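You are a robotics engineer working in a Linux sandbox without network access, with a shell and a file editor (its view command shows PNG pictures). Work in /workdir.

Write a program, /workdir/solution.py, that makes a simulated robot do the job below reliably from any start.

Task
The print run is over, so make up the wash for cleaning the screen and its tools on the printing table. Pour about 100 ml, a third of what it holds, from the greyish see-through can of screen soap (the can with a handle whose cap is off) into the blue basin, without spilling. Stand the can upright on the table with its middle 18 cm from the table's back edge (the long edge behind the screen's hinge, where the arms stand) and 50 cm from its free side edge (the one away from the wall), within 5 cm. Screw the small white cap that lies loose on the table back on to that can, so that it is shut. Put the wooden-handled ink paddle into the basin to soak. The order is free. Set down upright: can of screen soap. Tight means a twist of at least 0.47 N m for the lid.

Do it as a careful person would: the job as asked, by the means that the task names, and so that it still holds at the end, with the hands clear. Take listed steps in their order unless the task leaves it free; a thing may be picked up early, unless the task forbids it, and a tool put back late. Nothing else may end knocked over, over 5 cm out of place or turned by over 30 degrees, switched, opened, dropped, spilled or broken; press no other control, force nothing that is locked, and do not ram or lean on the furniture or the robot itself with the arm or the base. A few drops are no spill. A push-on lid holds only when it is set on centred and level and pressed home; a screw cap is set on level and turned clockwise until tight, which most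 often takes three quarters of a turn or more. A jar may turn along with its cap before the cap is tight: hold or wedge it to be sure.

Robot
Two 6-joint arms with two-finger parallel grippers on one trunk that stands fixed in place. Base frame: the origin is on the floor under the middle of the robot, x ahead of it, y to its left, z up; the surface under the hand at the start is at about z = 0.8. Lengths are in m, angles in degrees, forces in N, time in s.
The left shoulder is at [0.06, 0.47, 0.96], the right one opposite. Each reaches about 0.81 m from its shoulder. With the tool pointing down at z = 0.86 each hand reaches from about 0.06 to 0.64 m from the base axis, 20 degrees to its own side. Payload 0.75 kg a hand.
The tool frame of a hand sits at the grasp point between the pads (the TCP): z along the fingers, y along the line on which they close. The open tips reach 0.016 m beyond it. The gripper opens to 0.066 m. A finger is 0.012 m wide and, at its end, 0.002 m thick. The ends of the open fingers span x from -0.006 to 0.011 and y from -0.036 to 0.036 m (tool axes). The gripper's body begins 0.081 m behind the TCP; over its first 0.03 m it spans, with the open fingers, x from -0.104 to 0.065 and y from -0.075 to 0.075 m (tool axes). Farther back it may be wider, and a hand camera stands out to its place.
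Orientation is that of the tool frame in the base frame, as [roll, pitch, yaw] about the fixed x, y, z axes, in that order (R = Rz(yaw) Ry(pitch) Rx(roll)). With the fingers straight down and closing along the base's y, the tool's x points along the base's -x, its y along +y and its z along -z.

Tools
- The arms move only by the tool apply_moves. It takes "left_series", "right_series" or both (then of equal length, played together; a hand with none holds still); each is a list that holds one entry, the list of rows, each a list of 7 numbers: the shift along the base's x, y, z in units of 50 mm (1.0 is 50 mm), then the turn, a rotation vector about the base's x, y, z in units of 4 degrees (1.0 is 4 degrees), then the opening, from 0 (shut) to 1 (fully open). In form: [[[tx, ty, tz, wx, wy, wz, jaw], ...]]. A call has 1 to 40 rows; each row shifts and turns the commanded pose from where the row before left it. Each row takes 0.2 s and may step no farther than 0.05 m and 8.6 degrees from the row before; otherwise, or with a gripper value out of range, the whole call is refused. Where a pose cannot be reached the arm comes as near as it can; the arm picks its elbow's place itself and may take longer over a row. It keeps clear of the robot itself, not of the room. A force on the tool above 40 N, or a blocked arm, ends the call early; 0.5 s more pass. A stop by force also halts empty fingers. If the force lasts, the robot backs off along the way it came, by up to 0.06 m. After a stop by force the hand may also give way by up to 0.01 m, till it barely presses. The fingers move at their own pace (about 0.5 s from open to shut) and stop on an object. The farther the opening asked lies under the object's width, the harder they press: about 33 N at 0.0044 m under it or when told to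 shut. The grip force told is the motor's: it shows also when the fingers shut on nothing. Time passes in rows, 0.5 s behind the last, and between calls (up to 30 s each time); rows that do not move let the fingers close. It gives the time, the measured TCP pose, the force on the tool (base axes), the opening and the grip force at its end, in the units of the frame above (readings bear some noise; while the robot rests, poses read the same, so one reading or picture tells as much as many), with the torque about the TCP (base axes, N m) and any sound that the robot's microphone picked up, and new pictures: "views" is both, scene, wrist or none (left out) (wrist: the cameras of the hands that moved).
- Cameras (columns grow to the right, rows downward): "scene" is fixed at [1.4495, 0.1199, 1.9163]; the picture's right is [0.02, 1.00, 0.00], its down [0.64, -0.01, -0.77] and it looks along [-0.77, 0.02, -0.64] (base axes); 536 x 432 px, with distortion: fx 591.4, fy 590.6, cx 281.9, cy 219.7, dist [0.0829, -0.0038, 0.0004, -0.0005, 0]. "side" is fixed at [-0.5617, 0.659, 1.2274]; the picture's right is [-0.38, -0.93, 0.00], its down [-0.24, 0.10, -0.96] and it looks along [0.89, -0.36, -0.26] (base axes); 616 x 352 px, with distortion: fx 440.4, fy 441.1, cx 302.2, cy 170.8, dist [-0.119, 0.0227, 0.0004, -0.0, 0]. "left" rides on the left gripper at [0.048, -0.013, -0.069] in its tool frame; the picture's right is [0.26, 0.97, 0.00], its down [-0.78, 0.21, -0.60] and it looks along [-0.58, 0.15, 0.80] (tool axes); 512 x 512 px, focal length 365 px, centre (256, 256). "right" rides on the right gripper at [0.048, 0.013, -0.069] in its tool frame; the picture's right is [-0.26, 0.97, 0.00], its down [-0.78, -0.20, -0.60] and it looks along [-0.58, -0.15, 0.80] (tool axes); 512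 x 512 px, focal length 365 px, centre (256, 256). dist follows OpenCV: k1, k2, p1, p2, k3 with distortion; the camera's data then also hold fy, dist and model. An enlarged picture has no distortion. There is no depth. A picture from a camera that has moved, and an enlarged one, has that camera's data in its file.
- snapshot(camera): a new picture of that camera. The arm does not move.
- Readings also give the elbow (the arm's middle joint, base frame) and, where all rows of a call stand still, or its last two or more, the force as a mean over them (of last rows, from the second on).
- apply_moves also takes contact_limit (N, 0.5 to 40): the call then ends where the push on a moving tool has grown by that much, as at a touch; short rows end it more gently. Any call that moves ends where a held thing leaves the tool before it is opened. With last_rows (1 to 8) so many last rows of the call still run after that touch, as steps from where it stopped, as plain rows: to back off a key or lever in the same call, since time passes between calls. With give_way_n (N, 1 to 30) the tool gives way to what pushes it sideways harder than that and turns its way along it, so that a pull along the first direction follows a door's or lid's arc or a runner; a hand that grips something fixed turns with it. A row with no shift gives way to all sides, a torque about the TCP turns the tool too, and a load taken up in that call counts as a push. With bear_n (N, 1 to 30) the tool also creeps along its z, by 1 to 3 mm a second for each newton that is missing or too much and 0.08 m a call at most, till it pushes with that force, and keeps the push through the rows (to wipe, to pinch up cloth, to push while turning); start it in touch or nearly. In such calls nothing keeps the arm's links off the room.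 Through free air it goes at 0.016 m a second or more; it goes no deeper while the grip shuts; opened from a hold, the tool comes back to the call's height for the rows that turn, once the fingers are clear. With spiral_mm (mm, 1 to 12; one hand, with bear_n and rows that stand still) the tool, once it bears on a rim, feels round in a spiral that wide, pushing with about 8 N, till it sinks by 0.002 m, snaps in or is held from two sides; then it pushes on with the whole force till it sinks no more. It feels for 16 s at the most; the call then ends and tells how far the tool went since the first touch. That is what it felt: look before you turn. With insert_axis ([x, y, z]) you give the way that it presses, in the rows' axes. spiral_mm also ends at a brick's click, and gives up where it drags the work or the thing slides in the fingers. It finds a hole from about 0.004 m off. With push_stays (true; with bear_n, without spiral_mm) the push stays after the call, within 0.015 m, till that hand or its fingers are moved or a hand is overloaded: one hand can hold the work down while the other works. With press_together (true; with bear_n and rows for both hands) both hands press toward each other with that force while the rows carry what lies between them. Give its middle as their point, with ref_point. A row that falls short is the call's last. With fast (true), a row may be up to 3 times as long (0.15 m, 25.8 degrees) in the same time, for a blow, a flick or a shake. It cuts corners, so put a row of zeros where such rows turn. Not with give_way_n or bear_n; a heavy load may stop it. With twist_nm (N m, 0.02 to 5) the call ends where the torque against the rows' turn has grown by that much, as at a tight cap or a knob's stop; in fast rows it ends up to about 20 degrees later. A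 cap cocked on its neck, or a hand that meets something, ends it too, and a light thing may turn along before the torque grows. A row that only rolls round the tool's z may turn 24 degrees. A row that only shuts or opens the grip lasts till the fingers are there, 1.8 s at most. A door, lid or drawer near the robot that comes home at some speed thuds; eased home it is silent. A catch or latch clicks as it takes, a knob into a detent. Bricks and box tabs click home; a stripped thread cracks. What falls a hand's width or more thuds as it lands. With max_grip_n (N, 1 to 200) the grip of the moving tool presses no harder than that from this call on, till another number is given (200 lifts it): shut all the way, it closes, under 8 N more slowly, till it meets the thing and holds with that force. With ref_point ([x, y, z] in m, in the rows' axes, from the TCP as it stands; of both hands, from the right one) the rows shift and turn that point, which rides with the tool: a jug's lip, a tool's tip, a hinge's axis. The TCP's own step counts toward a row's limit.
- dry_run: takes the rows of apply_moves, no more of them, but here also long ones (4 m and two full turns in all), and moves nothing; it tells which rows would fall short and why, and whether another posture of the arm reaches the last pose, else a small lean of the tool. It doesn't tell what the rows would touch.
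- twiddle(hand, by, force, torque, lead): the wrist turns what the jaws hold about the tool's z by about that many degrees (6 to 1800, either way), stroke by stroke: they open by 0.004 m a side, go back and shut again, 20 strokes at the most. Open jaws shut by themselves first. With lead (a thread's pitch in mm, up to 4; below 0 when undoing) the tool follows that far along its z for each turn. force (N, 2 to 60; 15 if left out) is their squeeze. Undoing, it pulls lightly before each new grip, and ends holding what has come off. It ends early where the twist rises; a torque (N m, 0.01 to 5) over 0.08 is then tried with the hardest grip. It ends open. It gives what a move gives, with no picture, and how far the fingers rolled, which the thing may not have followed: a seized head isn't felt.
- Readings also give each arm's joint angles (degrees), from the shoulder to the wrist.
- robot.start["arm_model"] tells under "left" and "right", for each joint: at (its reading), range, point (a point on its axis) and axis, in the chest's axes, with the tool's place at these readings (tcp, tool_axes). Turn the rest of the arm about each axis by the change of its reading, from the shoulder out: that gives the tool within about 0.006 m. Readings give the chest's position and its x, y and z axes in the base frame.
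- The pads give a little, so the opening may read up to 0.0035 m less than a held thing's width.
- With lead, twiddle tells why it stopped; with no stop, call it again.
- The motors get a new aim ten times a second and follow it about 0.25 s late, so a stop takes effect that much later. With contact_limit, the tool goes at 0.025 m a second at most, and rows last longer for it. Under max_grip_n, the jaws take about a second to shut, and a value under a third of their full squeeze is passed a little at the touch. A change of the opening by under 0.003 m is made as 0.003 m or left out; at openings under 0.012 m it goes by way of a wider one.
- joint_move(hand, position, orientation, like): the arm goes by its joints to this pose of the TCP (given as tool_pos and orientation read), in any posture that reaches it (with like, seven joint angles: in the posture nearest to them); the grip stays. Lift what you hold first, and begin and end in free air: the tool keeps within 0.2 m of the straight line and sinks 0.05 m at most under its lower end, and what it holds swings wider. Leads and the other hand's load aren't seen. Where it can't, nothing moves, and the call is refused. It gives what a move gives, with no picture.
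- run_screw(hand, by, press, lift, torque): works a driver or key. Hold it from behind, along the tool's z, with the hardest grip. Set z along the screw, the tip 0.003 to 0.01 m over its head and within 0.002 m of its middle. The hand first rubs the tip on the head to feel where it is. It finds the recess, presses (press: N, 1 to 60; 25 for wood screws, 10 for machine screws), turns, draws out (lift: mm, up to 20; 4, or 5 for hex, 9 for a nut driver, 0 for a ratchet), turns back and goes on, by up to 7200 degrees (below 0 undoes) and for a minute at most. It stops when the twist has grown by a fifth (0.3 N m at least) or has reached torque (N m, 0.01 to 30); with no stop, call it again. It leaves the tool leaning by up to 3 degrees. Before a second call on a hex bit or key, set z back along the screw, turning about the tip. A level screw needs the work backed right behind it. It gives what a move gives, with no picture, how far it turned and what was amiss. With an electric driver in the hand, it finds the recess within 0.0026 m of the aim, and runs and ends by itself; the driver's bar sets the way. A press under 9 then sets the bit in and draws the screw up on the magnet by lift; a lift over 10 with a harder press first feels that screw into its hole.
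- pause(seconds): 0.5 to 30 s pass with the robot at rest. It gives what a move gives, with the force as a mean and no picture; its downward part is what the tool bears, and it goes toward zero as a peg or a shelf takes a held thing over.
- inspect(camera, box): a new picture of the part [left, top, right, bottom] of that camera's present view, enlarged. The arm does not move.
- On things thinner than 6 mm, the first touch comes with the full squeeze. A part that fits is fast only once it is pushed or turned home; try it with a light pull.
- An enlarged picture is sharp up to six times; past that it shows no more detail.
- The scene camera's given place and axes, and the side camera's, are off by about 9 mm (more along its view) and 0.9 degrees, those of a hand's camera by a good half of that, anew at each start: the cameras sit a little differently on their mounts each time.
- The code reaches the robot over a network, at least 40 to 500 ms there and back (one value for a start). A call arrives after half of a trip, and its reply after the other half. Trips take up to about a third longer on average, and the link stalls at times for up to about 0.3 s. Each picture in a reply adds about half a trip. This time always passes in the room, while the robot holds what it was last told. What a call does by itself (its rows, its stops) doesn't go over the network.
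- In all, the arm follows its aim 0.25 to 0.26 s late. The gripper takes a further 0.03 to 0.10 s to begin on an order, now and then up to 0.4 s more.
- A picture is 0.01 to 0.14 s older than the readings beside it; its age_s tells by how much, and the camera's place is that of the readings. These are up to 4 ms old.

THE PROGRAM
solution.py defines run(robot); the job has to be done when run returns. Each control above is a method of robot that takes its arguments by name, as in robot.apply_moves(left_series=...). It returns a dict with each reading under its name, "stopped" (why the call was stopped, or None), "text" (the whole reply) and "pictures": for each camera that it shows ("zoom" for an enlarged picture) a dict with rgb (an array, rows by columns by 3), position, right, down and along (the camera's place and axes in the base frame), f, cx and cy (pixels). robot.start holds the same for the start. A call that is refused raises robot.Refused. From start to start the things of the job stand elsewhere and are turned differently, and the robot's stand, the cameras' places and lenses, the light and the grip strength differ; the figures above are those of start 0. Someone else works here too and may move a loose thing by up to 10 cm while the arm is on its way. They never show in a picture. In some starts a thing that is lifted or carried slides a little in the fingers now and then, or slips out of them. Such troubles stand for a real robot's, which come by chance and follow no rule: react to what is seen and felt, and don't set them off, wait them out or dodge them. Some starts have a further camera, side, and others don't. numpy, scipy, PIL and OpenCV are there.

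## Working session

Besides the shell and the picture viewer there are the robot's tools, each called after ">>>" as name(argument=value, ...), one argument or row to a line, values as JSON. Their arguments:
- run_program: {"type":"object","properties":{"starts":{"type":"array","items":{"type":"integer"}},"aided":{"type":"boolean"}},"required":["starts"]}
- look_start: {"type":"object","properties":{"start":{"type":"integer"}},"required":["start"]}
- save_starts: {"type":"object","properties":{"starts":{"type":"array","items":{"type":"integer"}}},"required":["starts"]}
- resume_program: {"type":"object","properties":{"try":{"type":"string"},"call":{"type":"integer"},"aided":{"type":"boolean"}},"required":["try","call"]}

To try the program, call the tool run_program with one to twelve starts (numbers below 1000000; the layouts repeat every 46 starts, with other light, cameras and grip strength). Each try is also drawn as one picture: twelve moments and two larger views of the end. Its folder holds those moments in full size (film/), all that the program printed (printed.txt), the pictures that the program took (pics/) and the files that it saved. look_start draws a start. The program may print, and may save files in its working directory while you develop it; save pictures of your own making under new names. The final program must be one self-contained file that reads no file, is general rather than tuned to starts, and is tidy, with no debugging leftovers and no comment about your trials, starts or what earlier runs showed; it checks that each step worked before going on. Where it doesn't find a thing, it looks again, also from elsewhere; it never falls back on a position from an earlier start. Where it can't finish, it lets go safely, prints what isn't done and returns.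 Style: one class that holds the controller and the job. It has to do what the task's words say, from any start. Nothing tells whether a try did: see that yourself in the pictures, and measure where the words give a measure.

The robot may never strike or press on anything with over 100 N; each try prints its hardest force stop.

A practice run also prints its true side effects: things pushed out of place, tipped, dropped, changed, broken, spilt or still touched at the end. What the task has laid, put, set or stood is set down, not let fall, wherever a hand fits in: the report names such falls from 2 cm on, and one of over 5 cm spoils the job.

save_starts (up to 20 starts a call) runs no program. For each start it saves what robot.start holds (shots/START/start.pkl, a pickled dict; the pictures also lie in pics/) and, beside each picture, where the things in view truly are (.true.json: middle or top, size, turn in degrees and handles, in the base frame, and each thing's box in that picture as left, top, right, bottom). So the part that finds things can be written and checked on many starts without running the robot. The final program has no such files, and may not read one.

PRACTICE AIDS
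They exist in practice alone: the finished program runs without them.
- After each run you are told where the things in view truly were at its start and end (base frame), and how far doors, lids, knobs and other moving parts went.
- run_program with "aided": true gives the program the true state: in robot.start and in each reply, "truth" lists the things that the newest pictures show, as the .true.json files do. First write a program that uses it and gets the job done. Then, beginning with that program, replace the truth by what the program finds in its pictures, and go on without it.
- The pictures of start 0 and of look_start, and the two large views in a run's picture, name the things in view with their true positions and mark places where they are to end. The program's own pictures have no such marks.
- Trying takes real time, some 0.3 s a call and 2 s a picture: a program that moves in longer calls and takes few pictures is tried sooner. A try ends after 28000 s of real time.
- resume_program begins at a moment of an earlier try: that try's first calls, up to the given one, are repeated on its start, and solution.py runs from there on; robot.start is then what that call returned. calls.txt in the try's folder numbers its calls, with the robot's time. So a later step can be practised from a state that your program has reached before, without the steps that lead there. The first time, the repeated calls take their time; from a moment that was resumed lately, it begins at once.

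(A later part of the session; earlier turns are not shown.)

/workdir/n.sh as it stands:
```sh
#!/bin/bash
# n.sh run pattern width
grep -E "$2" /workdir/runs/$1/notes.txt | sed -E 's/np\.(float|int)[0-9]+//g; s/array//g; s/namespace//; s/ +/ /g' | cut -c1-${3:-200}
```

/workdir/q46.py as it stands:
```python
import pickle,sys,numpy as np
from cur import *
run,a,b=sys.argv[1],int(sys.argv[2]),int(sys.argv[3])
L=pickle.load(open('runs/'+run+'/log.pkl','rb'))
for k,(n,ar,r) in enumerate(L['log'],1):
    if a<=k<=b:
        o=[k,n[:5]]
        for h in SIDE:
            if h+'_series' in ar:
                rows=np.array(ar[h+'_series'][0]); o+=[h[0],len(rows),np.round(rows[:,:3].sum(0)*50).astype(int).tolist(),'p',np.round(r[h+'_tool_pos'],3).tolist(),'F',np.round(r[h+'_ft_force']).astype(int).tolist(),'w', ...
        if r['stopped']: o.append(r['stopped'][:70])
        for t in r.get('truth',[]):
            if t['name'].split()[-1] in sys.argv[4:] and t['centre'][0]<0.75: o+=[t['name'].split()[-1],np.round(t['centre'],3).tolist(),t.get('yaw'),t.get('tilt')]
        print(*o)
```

```bash
cd /workdir && python3 q46.py 027_start26 112 124 paddle | cut -c1-230; python3 q46.py 027_start26 208 215 paddle | cut -c1-230; python3 q46.py 027_start26 240 247 paddle | cut -c1-230; ./n.sh 027_start26 'look left|sight|PINCH|letgo' 190 | awk -F'[][ ]' '($2>=110 && $2<=124)||($2>=205 && $2<=216)||($2>=236 && $2<=248)'; for r in $(ls runs | grep -E '^02[67]_'); do ./n.sh $r 'PINCH' 200 | sed -E 's/^\[([0-9]+) [0-9]+\] PINCH/\1/; s/ T \[.*\] w/ w/' | sed "s/^/${r:9} /"; done
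```

```text
112 snaps paddle [0.348, -0.059, 0.806] -89.0 0
113 apply l 5 [0, -8, -45] p [0.351, -0.032, 0.827] F [-1, 2, 5] w 0.0661 q [58, 46, 65, 7, 57, -38] paddle [0.348, -0.059, 0.806] -89.0 0
114 apply l 2 [0, -1, 2] p [0.35, -0.031, 0.826] F [-13, 21, 1] w 0.0661 q [58, 46, 65, 7, 58, -38] paddle [0.348, -0.059, 0.806] -89.0 0
115 apply l 2 [1, -2, 3] p [0.351, -0.032, 0.827] F [-8, 14, 2] w 0.0661 q [58, 46, 64, 7, 58, -38] paddle [0.348, -0.059, 0.806] -89.0 0
116 apply l 2 [1, -1, 2] p [0.352, -0.033, 0.829] F [-11, 18, 0] w 0.0661 q [58, 46, 64, 7, 58, -38] paddle [0.348, -0.059, 0.806] -89.0 0
117 snaps paddle [0.348, -0.059, 0.806] -89.0 0
118 apply l 2 [0, -3, -14] p [0.352, -0.039, 0.821] F [-2, 1, 5] w 0.0661 q [58, 47, 64, 8, 56, -39] paddle [0.348, -0.059, 0.806] -89.0 0
119 apply l 2 [0, 2, -5] p [0.352, -0.038, 0.82] F [-8, 12, 6] w 0.0661 q [58, 47, 64, 8, 56, -39] paddle [0.348, -0.059, 0.806] -89.0 0
120 apply l 2 [0, 1, -4] p [0.352, -0.038, 0.82] F [-10, 16, 9] w 0.0661 q [58, 47, 64, 8, 56, -39] paddle [0.348, -0.059, 0.806] -89.0 0
121 apply l 2 [0, 1, -4] p [0.352, -0.038, 0.82] F [-13, 20, 12] w 0.0661 q [58, 47, 63, 8, 57, -38] paddle [0.348, -0.059, 0.806] -89.0 0
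122 apply l 4 [0, 0, 0] p [0.349, -0.039, 0.82] F [0, 2, 0] w 0.0426 q [58, 47, 63, 8, 57, -38] stopped in row 1 (left hand): the force on the tool passed its limit a paddle [0.343, -0.06, 0.806] -90.0 0
123 apply l 4 [0, 0, 0] p [0.348, -0.04, 0.82] F [5, -7, 0] w 0.0655 q [58, 47, 63, 8, 57, -38] paddle [0.343, -0.06, 0.806] -90.0 0
124 apply l 12 [0, 0, 150] p [0.348, -0.042, 0.953] F [-3, 7, -10] w 0.0655 q [58, 43, 45, 7, 81, -35] paddle [0.343, -0.06, 0.806] -90.0 0
208 apply l 2 [0, 0, -1] p [0.337, 0.052, 0.828] F [4, -4, 6] w 0.0655 q [57, 38, 78, -2, 64, -19] paddle [0.338, 0.032, 0.806] -74.0 0
209 snaps paddle [0.338, 0.032, 0.806] -74.0 0
210 apply l 2 [-1, -1, -15] p [0.336, 0.052, 0.818] F [-4, 9, 12] w 0.0655 q [57, 39, 78, -2, 63, -19] paddle [0.338, 0.032, 0.806] -74.0 0
211 apply l 2 [1, 0, -4] p [0.336, 0.051, 0.818] F [-2, 2, 20] w 0.0658 q [57, 39, 78, -2, 63, -20] paddle [0.338, 0.032, 0.806] -74.0 0
212 apply l 2 [0, 1, -4] p [0.336, 0.051, 0.818] F [-10, 16, 22] w 0.0658 q [57, 39, 78, -2, 63, -20] paddle [0.338, 0.032, 0.806] -74.0 0
213 apply l 2 [0, 1, -4] p [0.336, 0.051, 0.818] F [-4, 6, 30] w 0.0661 q [57, 39, 78, -2, 63, -20] paddle [0.338, 0.032, 0.806] -74.0 0
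214 apply l 4 [0, 0, 0] p [0.329, 0.047, 0.818] F [3, 0, 1] w 0.0302 q [58, 39, 78, -1, 63, -19] stopped in row 1 (left hand): the force on the tool passed its limit a paddle [0.331, 0.029, 0.806] -73.0 0
215 apply l 4 [0, 0, 0] p [0.327, 0.047, 0.818] F [-3, 6, -1] w 0.0661 q [58, 39, 78, -1, 63, -19] paddle [0.331, 0.029, 0.806] -73.0 0
240 apply l 5 [8, -10, -58] p [0.324, 0.064, 0.868] F [2, 0, 6] w 0.0661 q [56, 24, 96, 4, 47, -24] paddle [0.331, 0.029, 0.806] -73.0 0
241 snaps paddle [0.331, 0.029, 0.806] -73.0 0
242 apply l 4 [3, -7, -38] p [0.326, 0.058, 0.829] F [3, -1, 6] w 0.0661 q [56, 29, 96, 4, 42, -24] paddle [0.331, 0.029, 0.806] -73.0 0
243 snaps paddle [0.331, 0.029, 0.806] -73.0 0
244 apply l 2 [1, -5, -14] p [0.326, 0.057, 0.82] F [-7, 15, 18] w 0.0661 q [56, 30, 96, 4, 41, -25] paddle [0.331, 0.029, 0.806] -73.0 0
245 apply l 2 [1, -3, -4] p [0.326, 0.055, 0.82] F [1, -3, 0] w 0.0661 q [56, 30, 96, 5, 41, -26] stopped in row 2 (left hand): the force on the tool passed its limit a paddle [0.331, 0.029, 0.806] -73.0 0
246 apply l 4 [0, 0, 0] p [0.326, 0.056, 0.82] F [4, -7, 1] w 0.0188 q [56, 30, 96, 5, 40, -26] paddle [0.334, 0.03, 0.806] -75.0 0
247 apply l 7 [0, 0, 90] p [0.324, 0.058, 0.893] F [-1, 0, -9] w 0.0188 q [56, 24, 91, 4, 54, -24] paddle [0.331, 0.033, 0.879] -76.0 1
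[110 169] look left 483 [-0.3 5.4 5.4] [-1.2 2.2 2.8]
[110 169] sight paddle (place=([ 0.3516, -0.0516, 0.8 ]), yaw=(270)) 0.8331 2
[112 171] look left 265 [-0.1 6.1 4.8] [-1.3 2.3 2.8]
[112 171] sight paddle (place=([ 0.3516, -0.0504, 0.8 ]), yaw=(270)) 0.8185 2
[117 176] look left 49 [-0. 6.1 5.2] [-1.1 2.2 3. ]
[122 182] letgo left p [ 0.3488 -0.0333 0.8247] lag [0. 0. 0.] [0. 0. 0.] F [0.4, 2.4, -0.4] T [-0.31, -0.11, 0.14] w 0.0426 0.1 q [-58 47 63 -8 57 38]
[124 186] PINCH paddle False left p [ 0.3481 -0.0357 0.9578] lag [ -0.7 -2.4 -16.9] [ 1.4 1. -0.5] F [-2.9, 6.8, -9.5] T [-0.43, -0.12, 0.0] w 0.0655 0.1 q [-58 43 45 -7 81 35]
[206 320] look left 358 [-1. 2.7 5.8] [-1.4 1.4 3.2]
[206 320] sight paddle (place=([0.3404, 0.0384, 0.8 ]), yaw=(286.0)) 0.8361 2
[209 323] look left 59 [-0.5 2.7 5.9] [-1.4 1.2 3.4]
[214 328] letgo left p [0.3286 0.05 0.824 ] lag [0. 0. 0.] [0. 0. 0.] F [2.9, -0.5, 0.8] T [0.1, -0.02, -0.02] w 0.0302 0.1 q [-58 39 78 1 63 19]
[216 333] PINCH paddle False left p [0.3272 0.0488 0.9561] lag [ -1.4 -1.2 -17.9] [ 1.9 1.2 -0.4] F [-1.4, 2.8, -9.3] T [-0.28, -0.32, 0.03] w 0.0661 0.1 q [-58 33 63 1 87 20]
[237 368] look left 735 [ 4.7 -1.5 9.1] [-0.8 0.5 2.7]
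[239 374] look left 424 [-0.5 4.3 5.4] [-1.6 1.9 3. ]
[239 374] sight paddle (place=([0.3336, 0.036 , 0.8 ]), yaw=(286)) 0.8462 2
[241 376] look left 147 [-0.4 4.4 5.3] [-1.6 1.9 3.1]
[241 376] sight paddle (place=([0.3324, 0.0384, 0.8 ]), yaw=(286)) 0.8063 2
[243 378] look left 0 [-0.4 4.4 5.3] [-1.6 1.9 3.1]
[246 382] PINCH paddle True left p [0.3259 0.0599 0.8251] lag [ 0.2 0.3 -0.2] [0. 0. 0.3] F [4.3, -6.8, 0.9] T [0.32, 0.12, -0.06] w 0.0188 32.7 q [-56 30 96 -5 40 26]
10 122 paddle True left p [0.2948 0.1014 0.8192] lag [-2.5 1.6 3.1] [-0.4 0.6 -0.4] F [3.7, -1.9, 5.8] w 0.0187 33.1 q [-54 25 104 -12 43 41]
10 148 cap True right p [ 0.4201 -0.0614 0.818 ] lag [-1.9 -5.9 8.1] [-0.2 -0.6 -0.1] F [-6.7, -7.6, 2.1] w 0.0365 33.3 q [ 45 38 82 13 47 144]
10 241 cap True right p [ 0.3904 -0.3406 0.8183] lag [ 0.3 -1.6 15.3] [1. 1.2 0.6] F [4.1, 1.0, 8.3] w 0.0365 32.4 q [ 20 17 118 5 45 18]
12 155 paddle True left p [ 0.3316 -0.0677 0.8209] lag [-2.7 5.8 -1.4] [ 0.2 1.3 -0.5] F [-4.8, 7.2, 3.4] w 0.0188 32.8 q [-57 45 72 -24 44 51]
12 202 cap True right p [ 0.4229 -0.1639 0.8175] lag [-1.7 -1.5 4.1] [-1.2 0.6 0.2] F [3.9, 3.3, 6.6] w 0.0364 32.3 q [ 39 33 90 5 56 114]
12 274 cap True right p [ 0.3962 -0.3791 0.8176] lag [-0.6 1.1 4.8] [-0.8 -0.5 -0.3] F [5.0, 0.5, 8.3] w 0.0364 33.0 q [ 13 16 120 6 43 14]
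20 158 paddle True left p [0.3259 0.0497 0.818 ] lag [-2.4 2.7 2.2] [ 0.5 1.3 -0.2] F [-1.1, -0.6, 6.8] w 0.0189 33.1 q [-60 38 80 3 59 61]
20 211 cap True right p [ 0.4198 -0.0689 0.8158] lag [-3.2 -7.2 22.4] [1.4 1. 0. ] F [-13.1, -10.9, 2.1] w 0.0362 32.7 q [40 45 70 24 64 88]
20 288 cap True right p [ 0.3885 -0.3392 0.8184] lag [-1.1 -6.6 26.8] [0.8 2.1 0.2] F [-1.5, -1.5, 4.9] w 0.0365 33.1 q [ 22 16 118 -1 46 21]
21 171 paddle True left p [ 0.3494 -0.0363 0.8207] lag [-2.9 6.1 -2.1] [ 0.1 1.1 -0.4] F [-5.1, 7.2, 2.4] w 0.0188 33.0 q [-57 43 74 -14 45 36]
21 202 paddle False left p [0.3325 0.0369 1.0115] lag [ 2.8 -1. -7.3] [1.3 0.1 0.2] F [-4.3, 8.1, -8.8] w 0.066 0.1 q [-59 28 61 4 87 -26]
21 234 paddle True left p [0.3402 0.0319 0.816 ] lag [-3.1 0.2 1.5] [1.8 1.8 0.2] F [2.2, -2.2, 0.7] w 0.0188 33.3 q [-58 43 72 2 67 156]
21 265 cap True right p [ 0.4185 -0.1116 0.8158] lag [-1.3 -2.1 0. ] [-1.6 1.4 -0.1] F [2.9, 4.0, 1.6] w 0.0364 32.7 q [ 44 41 75 4 66 -131]
21 347 cap True right p [ 0.3897 -0.3825 0.8171] lag [-0.8 -4.9 4.3] [-1.2 -0.8 -0.3] F [6.5, 0.8, 6.8] w 0.0364 32.8 q [ 14 15 121 4 45 125]
27 192 paddle True right p [ 0.3264 -0.07 0.8182] lag [ 4. -8.1 2. ] [-1.1 -0.6 -0.5] F [-6.9, -9.7, 2.2] w 0.0187 33.3 q [ 54 31 94 10 47 140]
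27 221 paddle True left p [0.3342 0.0456 0.8165] lag [-2.6 1.3 4.3] [ 0.7 1.6 -0.8] F [5.8, -9.7, 6.5] w 0.0187 32.8 q [-56 41 75 -1 67 19]
27 254 cap True right p [ 0.4187 -0.1188 0.817 ] lag [-3.1 -1.9 7.2] [ 0.4 -0.5 -0.1] F [-6.5, -4.0, 3.5] w 0.0363 33.0 q [ 36 31 96 32 39 107]
27 331 cap True right p [ 0.392 -0.3769 0.8189] lag [-1.1 -3.2 9.6] [1.1 1. 0.1] F [-0.3, -0.6, 7.9] w 0.0363 33.2 q [ 14 15 122 6 42 13]
38 209 paddle False left p [0.3359 0.0058 1.0312] lag [ 0.7 -0.8 -12.8] [3.1 1.3 0.8] F [-5.2, 9.8, -10.3] w 0.0659 0.0 q [-58 29 54 -4 85 17]
38 316 cap True right p [ 0.4192 -0.0168 0.8169] lag [ 1.2 -2.6 0.8] [ 0.1 -0.2 0.5] F [1.6, 1.3, 4.1] w 0.0365 32.8 q [ 49 45 69 9 52 148]
11 97 paddle True left p [0.3235 0.0492 0.8193] lag [-2.4 2.8 4.2] [-0.4 0.7 0.2] F [-2.9, 5.4, 4.3] w 0.0189 33.4 q [-56 33 89 -6 50 17]
11 157 paddle True left p [0.4236 0.0858 0.8191] lag [-2.5 3.1 0.7] [-0.4 0.8 -0.2] F [-7.0, 6.2, 2.6] w 0.0189 32.8 q [-46 39 79 -3 54 0]
11 213 cap True right p [ 0.4209 -0.0657 0.8167] lag [-0.2 -2. -6.5] [-1.2 0.5 0.1] F [11.3, 12.8, 6.9] w 0.0357 33.2 q [ 48 46 65 1 68 134]
11 331 cap True right p [ 0.3928 -0.3414 0.8173] lag [-0.6 -0.3 12.2] [0.5 1.3 0.9] F [-2.0, -0.2, 5.0] w 0.0364 32.6 q [ 21 17 118 3 45 16]
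16 98 paddle True left p [0.3057 0.0548 0.8181] lag [-1.6 3.1 2.9] [-0.5 0.7 -0.2] F [-1.1, 1.9, 4.2] w 0.0189 33.1 q [-59 36 84 -2 60 22]
16 126 cap True right p [ 0.4191 -0.1133 0.8166] lag [-4.9 -4.5 2.3] [-1.5 -0.3 -0.1] F [-3.3, -2.7, 2.0] w 0.0359 33.1 q [ 45 40 76 -1 64 136]
16 201 cap True right p [ 0.3879 -0.379 0.8179] lag [-1.9 -2.7 8.2] [ 1. -0.5 -0.1] F [7.8, 2.4, 9.5] w 0.0365 33.2 q [ 15 15 121 0 44 16]
18 140 paddle True left p [0.3321 0.0751 0.8174] lag [-0.7 1.4 1. ] [ 1. -0.2 -0.4] F [1.9, -3.8, 5.9] w 0.0188 32.0 q [ -55 35 86 1 60 -147]
18 168 cap True right p [ 0.4168 -0.0169 0.8191] lag [-4. -3. -5.3] [-1.3 1.4 0.2] F [-8.8, -10.4, 1.4] w 0.0365 31.2 q [ 54 41 78 -11 41 -147]
18 244 cap True right p [ 0.3932 -0.2945 0.8175] lag [-0.6 -0.8 2. ] [-0.6 -0.1 0.1] F [7.1, 3.8, 10.0] w 0.0364 31.3 q [ 27 19 114 4 46 100]
22 151 paddle True left p [0.3115 0.0317 0.8192] lag [-0.4 2.9 1.3] [-0.7 0.3 0.1] F [4.6, -6.5, 7.1] w 0.0189 29.9 q [-59 41 74 -4 67 5]
22 179 cap True right p [ 0.4146 -0.1065 0.8171] lag [-1.4 -3.1 0.8] [-0.5 1. -0.2] F [-2.6, -4.4, 5.8] w 0.0366 29.4 q [ 47 39 78 -3 60 -133]
22 264 cap True right p [ 0.3884 -0.383 0.8161] lag [-3.7 -0.2 -4.8] [-0.1 0.4 0.2] F [5.0, 2.1, 0.3] w 0.0363 30.3 q [ 15 14 123 -1 40 14]
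23 160 paddle True left p [0.3171 0.0858 0.8181] lag [-1.2 3. 2.7] [-0.5 0.4 -0.2] F [-3.8, 5.4, 3.0] w 0.0187 33.5 q [-56 32 92 -2 55 17]
23 189 cap True right p [ 0.4199 -0.0644 0.8185] lag [-3.8 -3.9 -4.8] [-1.5 0.9 -0. ] F [-13.3, -13.5, 1.1] w 0.0359 33.1 q [ 48 47 63 1 70 137]
23 263 cap True right p [ 0.3863 -0.3431 0.8185] lag [-1.8 -1.7 1.7] [-0.6 0.7 -0.1] F [-0.7, -0.5, 6.2] w 0.0359 33.1 q [ 22 16 120 1 44 140]
25 148 paddle True left p [0.3809 0.0767 0.8166] lag [-3.7 2.8 -4.6] [ 1.5 0.2 -0.1] F [-10.6, 11.5, 1.0] w 0.0187 32.7 q [ -52 40 76 2 64 -139]
25 198 cap True right p [ 0.4702 -0.0124 0.8201] lag [-1.7 -4. -6.5] [-0.1 0.8 -0.3] F [-5.1, -6.8, 2.7] w 0.0365 33.3 q [ 44 49 62 16 50 -38]
25 276 cap True right p [ 0.4405 -0.2924 0.819 ] lag [ 0. -0.4 1.6] [-0.8 0. -0.3] F [-6.5, -2.1, 3.9] w 0.0365 32.8 q [ 25 25 103 1 50 100]
26 124 paddle False left p [ 0.3481 -0.0357 0.9578] lag [ -0.7 -2.4 -16.9] [ 1.4 1. -0.5] F [-2.9, 6.8, -9.5] w 0.0655 0.1 q [-58 43 45 -7 81 35]
26 159 paddle False left p [ 0.3473 -0.0358 0.9844] lag [ -1.8 -3.2 -10.7] [ 1.3 0.2 -2. ] F [-7.6, 13.5, -9.7] w 0.0655 0.1 q [-59 42 42 -6 84 35]
26 190 paddle True right p [ 0.3409 -0.0441 0.8194] lag [ 0.7 -5.3 -5.5] [-0.8 0.3 0.2] F [-2.0, -3.0, 2.8] w 0.0188 33.2 q [ 52 31 95 22 39 -56]
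26 216 paddle False left p [0.3272 0.0488 0.9561] lag [ -1.4 -1.2 -17.9] [ 1.9 1.2 -0.4] F [-1.4, 2.8, -9.3] w 0.0661 0.1 q [-58 33 63 1 87 20]
26 246 paddle True left p [0.3259 0.0599 0.8251] lag [ 0.2 0.3 -0.2] [0. 0. 0.3] F [4.3, -6.8, 0.9] w 0.0188 32.7 q [-56 30 96 -5 40 26]
26 272 cap True right p [ 0.4234 -0.0634 0.8152] lag [ 0.9 -2.9 -16.1] [-0. 1.3 0.8] F [3.9, 4.7, 1.3] w 0.0357 33.0 q [ 49 48 62 -1 70 137]
26 349 cap True right p [ 0.3955 -0.3395 0.8187] lag [ 5.4 -0. -6.2] [1.4 0.3 1.1] F [-0.7, 0.4, 3.3] w 0.0357 33.3 q [ 21 17 118 0 45 109]
38 158 paddle True left p [ 0.3404 -0.0082 0.8214] lag [-4.3 5. -3.5] [ 0.2 0.8 -0. ] F [-3.3, 6.7, 4.0] w 0.0189 33.2 q [-58 39 78 -6 48 20]
38 210 cap True right p [ 0.4197 -0.0165 0.819 ] lag [-4.4 -7. 2.7] [-1.4 -0.6 -0.4] F [-8.0, -9.6, 2.9] w 0.0359 32.8 q [ 48 46 66 13 56 130]
38 304 cap True right p [ 0.3908 -0.2932 0.818 ] lag [-0.4 -2.6 7.9] [ 0.2 -1.3 -0.2] F [8.3, 2.7, 7.7] w 0.0365 33.6 q [ 28 18 115 1 45 100]
```

```bash
cd /workdir && ls && wc -l src/* && cat mk.sh && cat e16.py
```

```text
base.py
cur.py
dev.py
dev_old.py
e1.py
e10.py
e11.py
e12.py
e13.py
e14.py
e15.py
e16.py
e2.py
e3.py
e4.py
e5.py
e6.py
e7.py
e8.py
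e9.py
ed.py
f1.py
f2.py
inhand.pkl
k1.py
last.sh
lev.py
lib.py
m1.py
mk.sh
mont.py
mouth.pkl
n.sh
nom.pkl
o1.py
off.py
p1.py
pics
q1.py
q10.py
q11.py
q12.py
q13.py
q14.py
q15.py
q16.py
q17.py
q18.py
q19.py
q2.py
q20.py
q21.py
q21all.sh
q22.py
q23.py
q24.py
q25.py
q26.py
q27.py
q28.py
q29.py
q3.py
q30.py
q31.py
q32.py
q33.py
q34.py
q35.py
q36.py
q37.py
q38.py
q39.py
q4.py
q40.py
q41.py
q42.py
q43.py
q44.py
q45.py
q46.py
q47.py
q48.py
q49.py
q5.py
q50.py
q6.py
q7.py
q8.py
q9.py
reg.py
rel.sh
runs
shots
sm.sh
solution.py
src
src_bak_a
src_bak_b
start0
tab.py
tops.pkl
tops_ref.pkl
v
  145 src/a_const.py
  237 src/a_head.py
  392 src/b_1motion.py
  146 src/b_2sight.py
  182 src/b_3can.py
  130 src/b_4pour.py
  172 src/b_5pick.py
  164 src/b_6cap.py
   27 src/b_7job.py
    4 src/z_run.py
 1599 total
#!/bin/bash
cd /workdir; cat src/a_head.py > solution.py; for f in src/a_const.py src/b_*.py; do cat $f >> solution.py; done
if [ -n "$1" ]; then cat dev.py $1 >> solution.py; else cat src/z_run.py >> solution.py; fi
python3 -c "import ast;ast.parse(open('solution.py').read())"; cp solution.py cur.py
def experiment(s):
    def attempt(step):
        s.note('STEP',step.__name__); s.save(step.__name__)
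        def traced():
            try:
                step()
            except Exception: s.note('FAILED',traceback.format_exc()); raise
        r=WashJob.attempt(s,traced)
        if s.map is not None and s.side_edge is not None: s.truths()
        return r
    import io,contextlib
    s.attempt=attempt; o=io.StringIO()
    with contextlib.redirect_stdout(o): s.do()
    print(round(s.poured),'ml',o.getvalue().count('Done'),[l for l in o.getvalue().split('\n') if l.startswith('Not')])
```

```bash
cd /workdir && cat src/a_head.py src/a_const.py
```

```text
"""Make up the screen wash: pour the soap, cap the can, stand it in its place, soak the paddle.

The arms' readings are off by millimetres and degrees, so the hand cameras are located on the
speckled table top, and all poses are planned in the frame of that map. Lengths in m, angles in degrees.
"""
from contextlib import suppress
from types import SimpleNamespace

import cv2
import numpy as np
from scipy.ndimage import map_coordinates
from scipy.optimize import least_squares
from scipy.spatial.transform import Rotation

TABLE_Z = 0.8
UP = np.array([0.0, 0.0, 1.0])
SIDE = {"left": 1, "right": -1}

# The arm: link lengths, the upper arm's built-in bend, and the joint ranges that are used.
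UPPER_ARM, FOREARM, HAND, UPPER_BEND = 0.3059, 0.3, 0.2, 11.31
JOINT_LOW = np.array([-170, -100, 20, -170, 3, -170])
JOINT_HIGH = np.array([170, 66, 172, 170, 122, 170])
# The angles of the elbow, without and with load, and of the wrist down to which an arm moves with ease.
FREE_BEND, LOADED_BEND, WRIST_BEND = 52, 72, 21
OPENING = 0.066
TIP = 0.0168
# Points on the outside of the open hand, in tool axes: fingers, body, the bracket on its back, wrist.
FINGER_POINTS = np.array([[x, side * y, z] for side in (-1, 1) for x, y, z in
                          ((0.003, 0.036, TIP), (0.018, 0.052, -0.03), (-0.018, 0.045, -0.03))])
BODY_POINTS = np.array([[x, y, z] for z in (-0.081, -0.135) for x, y in
                        ((0.065, -0.03), (0.065, 0.03), (0.03, -0.075), (0.03, 0.075), (-0.035, -0.075),
                         (-0.035, 0.075), (-0.104, -0.03), (-0.104, 0.03), (-0.06, 0), (0, 0))]
                       + [[x, y, z] for z in (-0.18, -0.24) for x, y in ((0.04, 0), (-0.04, 0), (0, 0.04), (0, -0.04))])
HAND_POINTS = np.vstack([FINGER_POINTS, BODY_POINTS])


class Trouble(Exception):
    """A step cannot be finished."""


def turn(vector):
    """Rotation matrices of rotation vectors in degrees."""
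    vector = np.asarray(vector, float)
    return Rotation.from_rotvec(np.radians(vector.reshape(-1, 3))).as_matrix().reshape(*vector.shape, 3)


def turn_of(matrix):
    return np.degrees(Rotation.from_matrix(matrix).as_rotvec())


def spin(angle):
    """Rotation about the upright."""
    return turn(np.multiply.outer(angle, UP))


def nod(angle):
    return turn(np.multiply.outer(angle, [0, 1, 0]))


def heading(angle):
    angle = np.radians(angle)
    return np.stack([np.cos(angle), np.sin(angle), np.zeros_like(angle)], -1)


def bearing(vector):
    return np.degrees(np.arctan2(vector[..., 1], vector[..., 0]))


def wrap(angle):
    return (angle + 180.0) % 360.0 - 180.0


def span(a, b):
    """Distance seen from above."""
    return np.hypot(a[..., 0] - b[..., 0], a[..., 1] - b[..., 1])


def at_height(point, height):
    return point * [1, 1, 0] + np.multiply.outer(TABLE_Z + height, UP)


def combinations(*choices):
    """Flat arrays that together run through all combinations of the choices."""
    return [axis.ravel() for axis in np.meshgrid(*choices, indexing="ij")]


def attitude(toward, lean=0.0, roll=0.0):
    """Tool axes for fingers that point down and lean toward a heading; unrolled, the camera is below them."""
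    return spin(toward) @ nod(180 - lean) @ spin(roll)


def shoulder(hand):
    return np.array([0.06, 0.47 * SIDE[hand], 0.96])


def joints_for(hand, p, R):
    """The six joint angles for tool poses; where a pose is too far, the elbow is out of its range."""
    w = p - HAND * R[..., 2] - shoulder(hand)
    d = np.clip(np.linalg.norm(w, axis=-1), 0.02, UPPER_ARM + FOREARM - 1e-6)
    slope = np.arctan2(np.hypot(w[..., 0], w[..., 1]), w[..., 2])
    upper = np.degrees(slope - np.arccos((UPPER_ARM**2 + d * d - FOREARM**2) / (2 * UPPER_ARM * d)))
    fore = np.degrees(slope + np.arccos((FOREARM**2 + d * d - UPPER_ARM**2) / (2 * FOREARM * d)))
    M = np.swapaxes(spin(bearing(w)) @ nod(fore), -1, -2) @ R
    wrist = np.degrees([np.arctan2(M[..., 1, 2], M[..., 0, 2]), np.arccos(np.clip(M[..., 2, 2], -1, 1)),
                        np.arctan2(M[..., 2, 1], -M[..., 2, 0])])
    return np.stack([bearing(w), upper - UPPER_BEND, fore - upper + UPPER_BEND, *wrist], -1)


def joint_margin(q):
    """How many degrees the joints stay inside their ranges."""
    return np.minimum(q - JOINT_LOW, JOINT_HIGH - q).min(-1)


def pose_for(hand, q):
    """Tool poses at joint angles."""
    base = spin(q[..., 0])
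    fore = base @ nod(q[..., 1] + q[..., 2])
    R = fore @ spin(q[..., 3]) @ nod(q[..., 4]) @ spin(q[..., 5])
    elbow = shoulder(hand) + UPPER_ARM * (base @ nod(q[..., 1] + UPPER_BEND))[..., 2]
    return elbow + FOREARM * fore[..., 2] + HAND * R[..., 2], R


def between(a, b, step, step_turn, least=1):
    """Evenly spaced poses from after a up to b."""
    shift, swing = b[0] - a[0], turn_of(b[1] @ a[1].T)
    count = int(np.ceil(max(1, least, np.linalg.norm(shift) / step, np.linalg.norm(swing) / step_turn)))
    return [(a[0] + shift * k / count, turn(swing * k / count) @ a[1]) for k in range(1, count + 1)]


def in_pose(p, R, points):
    """Points of a body, for each of its poses."""
    return p[..., None, :] + points @ np.swapaxes(R, -1, -2)


def camera(picture):
    u, _, v = np.linalg.svd(np.column_stack([picture["right"], picture["down"], picture["along"]]))
    return SimpleNamespace(p=np.array(picture["position"], float), R=u @ v, f=picture["f"],
                           c=np.array([picture["cx"], picture["cy"]]) - 0.5, rgb=picture["rgb"])


def placed(cam, p, R):
    return SimpleNamespace(**{**vars(cam), "p": p, "R": R})


def nudged(cam, x):
    return placed(cam, cam.p + x[:3], turn(x[3:]) @ cam.R)


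def project(cam, points):
    local = (points - cam.p) @ cam.R
    return cam.c + cam.f * local[..., :2] / np.maximum(local[..., 2:], 1e-3)


def on_plane(cam, pixels, height=0.0):
    """Where the rays of pixels meet the level plane at a height over the table."""
    flat = (pixels - cam.c) / cam.f
    rays = np.concatenate([flat, np.ones_like(flat[..., :1])], -1) @ cam.R.T
    return cam.p + rays * (TABLE_Z + height - cam.p[2]) / np.minimum(rays[..., 2:], -1e-3)


def sample(image, pixels, outside=None):
    """Bilinear values of a one-channel image."""
    mode = {"mode": "nearest"} if outside is None else {"cval": outside}
    return map_coordinates(image, [pixels[..., 1], pixels[..., 0]], order=1, output=np.float32, **mode)


def blur(image, sigma):
    return cv2.GaussianBlur(image, (0, 0), sigma)


def grid(x0, x1, y0, y1, step, height=0.0):
    """Points of a level raster: rows along x, columns along y."""
    x, y = np.meshgrid(np.arange(x0, x1, step), np.arange(y0, y1, step), indexing="ij")
    return np.dstack([x, y, np.full_like(x, TABLE_Z + height)])


def rectify(cam, image, points):
    """An image of the camera resampled at a raster of points, and where those are in view."""
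    pixels = project(cam, points).astype(np.float32)
    seen = cv2.remap(cam.clear, pixels, None, cv2.INTER_NEAREST) > 0
    return cv2.remap(image, pixels, None, cv2.INTER_LINEAR), seen


def finger_corners(side, width):
    """Outline of a finger in tool axes: root and tip of its near edge, tip and root of its far edge."""
    y = side * width / 2
    near, far = np.array([0.0079, y + side * 0.0022, TIP]), np.array([-0.0019, y, TIP])
    return np.array([near + 0.06 * np.array([0.2153, side * 0.3959, -1]), near,
                     far, far + 0.075 * np.array([-0.3425, side * 0.091, -1])])


def table_features(cam, step=0.001):
    """Pixels, descriptors and supposed places of the speckles that a picture shows on the table."""
    points = grid(0.22, 0.70, max(-0.6, cam.p[1] - 0.45), min(0.7, cam.p[1] + 0.45), step)
    height = cam.p[2] - TABLE_Z
    grey = cv2.cvtColor(cam.rgb, cv2.COLOR_RGB2GRAY).astype(np.float32)
    flat, seen = rectify(cam, blur(grey, max(0.3, 0.35 * step * cam.f / height)), points)
    seen &= np.linalg.norm(points - cam.p, axis=2) < min(0.65, 3.2 * height)
    mask = cv2.erode(seen.astype(np.uint8), np.ones((7, 7), np.uint8))
    weight = mask.astype(np.float32)
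    mean = blur(flat * weight, 15) / (blur(weight, 15) + 1e-3)
    flat = np.where(seen, np.clip(100 * flat / (mean + 1), 0, 255), 100).astype(np.uint8)
    sift = cv2.SIFT_create(contrastThreshold=0.015)
    spots = {(round(k.pt[0], 1), round(k.pt[1], 1)): k for k in sift.detect(flat, mask)}
    for spot in spots.values():
        spot.angle = 0
    spots, words = sift.compute(flat, list(spots.values()))
    if not spots:
        return SimpleNamespace(pixels=np.zeros((0, 2)), words=np.zeros((0, 128), np.float32), places=np.zeros((0, 3)))
    places = points[0, 0] + step * np.array([[k.pt[1] - 0.25, k.pt[0] - 0.25, 0] for k in spots])
    return SimpleNamespace(pixels=project(cam, places), words=words, places=places)


def match_features(a, b, reach=0.08):
    """Index pairs of features that are alike, near each other and agree with one plane."""
    none = np.zeros(0, int), np.zeros(0, int)
    if min(len(a.words), len(b.words)) < 15:
        return none
    pa, pb = a.places[:, :2].astype(np.float32), b.places[:, :2].astype(np.float32)
    pairs = []
    for start in range(0, len(pa), 400):
        rows = slice(start, start + 400)
        cost = (a.words[rows] ** 2).sum(1)[:, None] + (b.words**2).sum(1) - 2 * a.words[rows] @ b.words.T
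        cost[np.hypot(pa[rows, :1] - pb[:, 0], pa[rows, 1:] - pb[:, 1]) > reach] = 1e9
        best, least = cost.argmin(1), cost.min(1)
        cost[np.hypot(pb[best, :1] - pb[:, 0], pb[best, 1:] - pb[:, 1]) < 0.004] = 1e9
        good = np.flatnonzero((least < 0.64 * cost.min(1)) & (least < 1e8))
        pairs.append(np.column_stack([good + start, best[good]]))
    i, j = np.vstack(pairs).T
    if len(i) < 15:
        return none
    plane, agree = cv2.findHomography(pa[i], pb[j], cv2.RANSAC, 0.0012)
    if plane is None or agree.sum() < 15:
        return none
    return i[agree.ravel() > 0], j[agree.ravel() > 0]




def best_of(score, start, reach, step, rounds=3):
    """A grid search that closes in on the best parameters; gives them and their score."""
    best, reach, step = (np.array(values, float) for values in (start, reach, step))
    for _ in range(rounds):
        offsets = [size * np.arange(-count, count + 1) for size, count in zip(step, np.round(reach / step))]
        trials = best + np.column_stack(combinations(*offsets))
        scores = np.concatenate([score(part) for part in np.array_split(trials, len(trials) // 2000 + 1)])
        best, reach, step = trials[scores.argmax()], np.minimum(reach, step), step / 2
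    return best, scores.max()


def by_turn(costs):
    """From costs by place and heading of a hand: costs by place, turn of the can, and heading before that turn."""
    return np.stack([np.roll(costs, -k, 1) for k in range(costs.shape[1])], 1)


def mosaic(cams, channel, points):
    """The mean of a channel of several pictures at a level raster, and where any of them shows it."""
    total, weight = np.zeros((2, *points.shape[:2]), np.float32)
    for cam in cams:
        values, seen = rectify(cam, getattr(cam, channel), points)
        share = seen * ((cam.p[2] - points[..., 2]) / np.linalg.norm(points - cam.p, axis=2)) ** 4
        total += share * values
        weight += share
    return total / (weight + 1e-6), weight > 0.01


def match_flat(view, points, pattern, size, angles=(0,), near=None):
    """Place, turn and likeness of the best fit of a flat pattern to the seen part of a level raster."""
    seen = view[1].astype(np.float32)
    image, step = view[0] * seen, points[1, 0, 0] - points[0, 0, 0]
    steps = step * np.arange(-round(size / step), round(size / step) + 1)
    local = np.dstack([*np.meshgrid(steps, steps, indexing="ij"), np.zeros((len(steps),) * 2)])
    best = None
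    for angle in angles:
        along, across, _ = np.moveaxis(local @ spin(angle), 2, 0)
        values, used = pattern(along, across)
        share, a, aa, b, bb, ab = (
            cv2.filter2D(source, -1, (values**power * used / used.sum()).astype(np.float32), borderType=cv2.BORDER_CONSTANT)
            for source, power in ((seen, 0), (seen, 1), (seen, 2), (image, 0), (image**2, 0), (image, 1)))
        spreads = (np.maximum(aa * share - a**2, 0) + 1e-4) * (np.maximum(bb * share - b**2, 0) + 0.01 * share**2 + 1e-4)
        likeness = (ab * share - a * b) / np.sqrt(spreads) * np.interp(share, [0.15, 0.4, 1], [0, 0.9, 1])
        if near is not None:
            likeness -= np.maximum(span(points, near) - 0.01, 0)
        if best is None or likeness.max() > best[2]:
            best = at_height(points.reshape(-1, 3)[likeness.argmax()], 0), angle, likeness.max()
    return best


def disc(radius, inner, outer):
    """A bright disc, of which a ring counts."""
    return lambda u, v: (1.0 * (np.hypot(u, v) < radius), (np.hypot(u, v) >= inner) & (np.hypot(u, v) < outer))


def paddle_pattern(along, across):
    """The paddle's brightness: a light handle and a lighter blade."""
    half = np.interp(along, [0.031, 0.052], [0.010, 0.018])
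    inside = (np.abs(along) < PADDLE_HALF) & (np.abs(across) < half)
    return inside * np.where(along > 0.031, 1.0, 0.55), (np.abs(along) < PADDLE_HALF + 0.012) & (np.abs(across) < half + 0.012)


def olive(cam, green):
    """How like the can's colour each pixel is, from -1 to 1, given how green it has to be."""
    return np.clip(np.minimum((cam.green - green) / 0.035, cam.dull_yellow), -1, 1) * cam.clear


def contrast(cam, bright, dark, scale):
    """How much brighter a picture is at points than at their partners, from -1 to 1 (points on the last axis)."""
    a, b = project(cam, bright), project(cam, dark)
    seen = sample(cam.clear, a, 0) * sample(cam.clear, b, 0)
    return (seen * np.tanh((sample(cam.shade, a) - sample(cam.shade, b)) / scale)).mean(-1)


def find_circle(cam, rings, guess, reach, depth, axes=np.eye(3)):
    """The middle of a round top, sought round a guess across its plane and along the line of sight; None if unseen.

    An edge that lies under the top may be hidden, so it counts only where it shows.
    """
    spokes = heading(np.arange(0, 360, 7.5)) @ axes.T
    ways = np.array([axes[:, 0], axes[:, 1], (guess - cam.p) / np.linalg.norm(guess - cam.p)])

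    def score(x):
        total = 0
        for weight, below, bright, dark, scale in rings:
            middles = (guess + x @ ways - below * axes[:, 2])[:, None]
            edge = contrast(cam, middles + bright * spokes, middles + dark * spokes, scale)
            total += weight * (np.maximum(edge, 0) if below else edge)
        return total

    x, best = best_of(score, np.zeros(3), [reach, reach, depth], [0.0008, 0.0008, max(0.002, depth / 5)])
    return guess + x @ ways if best > 0.38 else None


def find_held_cap(cam, guess):
    """The middle of the pinched cap's top in tool axes, from its outline against whatever lies behind; None if unseen."""
    angles = np.r_[-50:51:5, 70:291:5]
    spokes, drop = heading(angles), np.outer(angles < 60, CAP_HEIGHT * UP)

    def score(tops):
        inside, outside = (project(cam, tops[:, None] + drop + radius * spokes) for radius in (0.0182, 0.0192))
        steps = [(sample(image, inside) - sample(image, outside)) / scale for image, scale in ((cam.shade, 0.3), (cam.green, 0.1))]
        return np.tanh(np.hypot(*steps)).mean(1)

    top, best = best_of(score, guess * [1, 0, 1], [0.007, 0.002, 0.008], [0.0007, 0.0007, 0.001])
    return top if best > 0.6 else None


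# The things of the job and the strip of table that is free for them.
BASIN_RADIUS, BASIN_FLOOR, BASIN_HEIGHT = 0.15, 0.11, 0.113
CAN_HEIGHT, CAN_RADIUS = 0.163, 0.055
CAP_RADIUS, CAP_HEIGHT = 0.019, 0.016
# Round edges as they show: weight, depth under the top, radius of the bright and of the dark side, least contrast.
MOUTH_RINGS = [(0.5, 0, 0.0157, 0.0146, 0.05), (0.5, 0, 0.0157, 0.0168, 0.05), (0.3, 0.02, 0.0155, 0.0131, 0.4)]
CAP_RINGS = [(1, 0, 0.018, 0.02, 0.4)]
CAP_SEAT, THREAD_PITCH, ROLL_END = 0.169, 0.003, 160
SNUG_TWIST, TIGHT_TWIST, FIRM_TWIST = 0.3, 0.55, 0.8
# Millilitres to pour, to the square metre of the pool's radius, and to the degree of tilt once the pool fills the floor.
DOSE, POOL_VOLUME, TILT_VOLUME = 100, 8200, 13.5
GOAL = np.array([0.18, 0.5, 0])
PADDLE_HALF, PADDLE_PINCH = 0.11, -0.02
WIDTH = {"neck": 0.03, "handle": 0.016, "cap": 0.036, "paddle": 0.019}
# Points just inside the can's outline; its handle lies on the x side.
CAN_POINTS = np.array([[*(reach * heading(angle))[:2], z] for z in (0.006, 0.045, 0.085, 0.117)
                       for angle, reach in zip(range(0, 360, 45), (0.039, 0.049) * 4)]
                      + [[*(0.013 * heading(angle))[:2], 0.16] for angle in range(0, 360, 90)])
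HANDLE_POINTS = np.array([[x, 0, z] for x, z in ((0.04, 0.139), (0.048, 0.138), (0.056, 0.135), (0.062, 0.129),
                                                 (0.064, 0.12), (0.064, 0.11), (0.064, 0.1), (0.06, 0.09))])
BODY_OUTLINE = np.array([0.0354 * heading(corner) + 0.018 * heading(corner + angle) + z * UP for z in (0.004, 0.116)
                         for corner in range(45, 360, 90) for angle in (-45, -15, 15, 45)])
# Grips on the can's neck, all closing along a level line: lean, roll, height of the TCP. The last is the one to pour with.
NECK_GRIPS = np.array([(0, 180, 0.161), (20, 0, 0.161), (20, 180, 0.161), (40, 180, 0.16), (60, 180, 0.157),
                       (75, 180, 0.154)])
# The fingertips' corners and the point between the pads that holds flat things, in tool axes.
TIP_CORNERS = np.array([[x, 0, TIP] for x in (-0.002, 0.008)])
PINCH = np.array([0.003, 0, 0.011])
TURNS = np.arange(0, 360, 15)
LIFT, SAG, APPROACH = 0.04, 0.035, 0.11
MOVE_PRICE = 0.5
PLATFORM_EDGE, FREE_DEPTH = 0.22, 0.29
# Places from which the left hand looks over the table (x, y, z, heading, lean); the right one mirrors them.
SURVEY = [(0.26, 0.36, 1.16, -10, -11), (0.28, 0.125, 1.115, -15, -7), (0.39, 0.16, 1.06, -30, -6),
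          (0.45, 0.30, 1.08, -75, -5)]
SURVEY_SHIFTS = np.array([[0, 0, 0], [-0.015, 0.02, -0.02], [0.02, 0.04, -0.015]])
```

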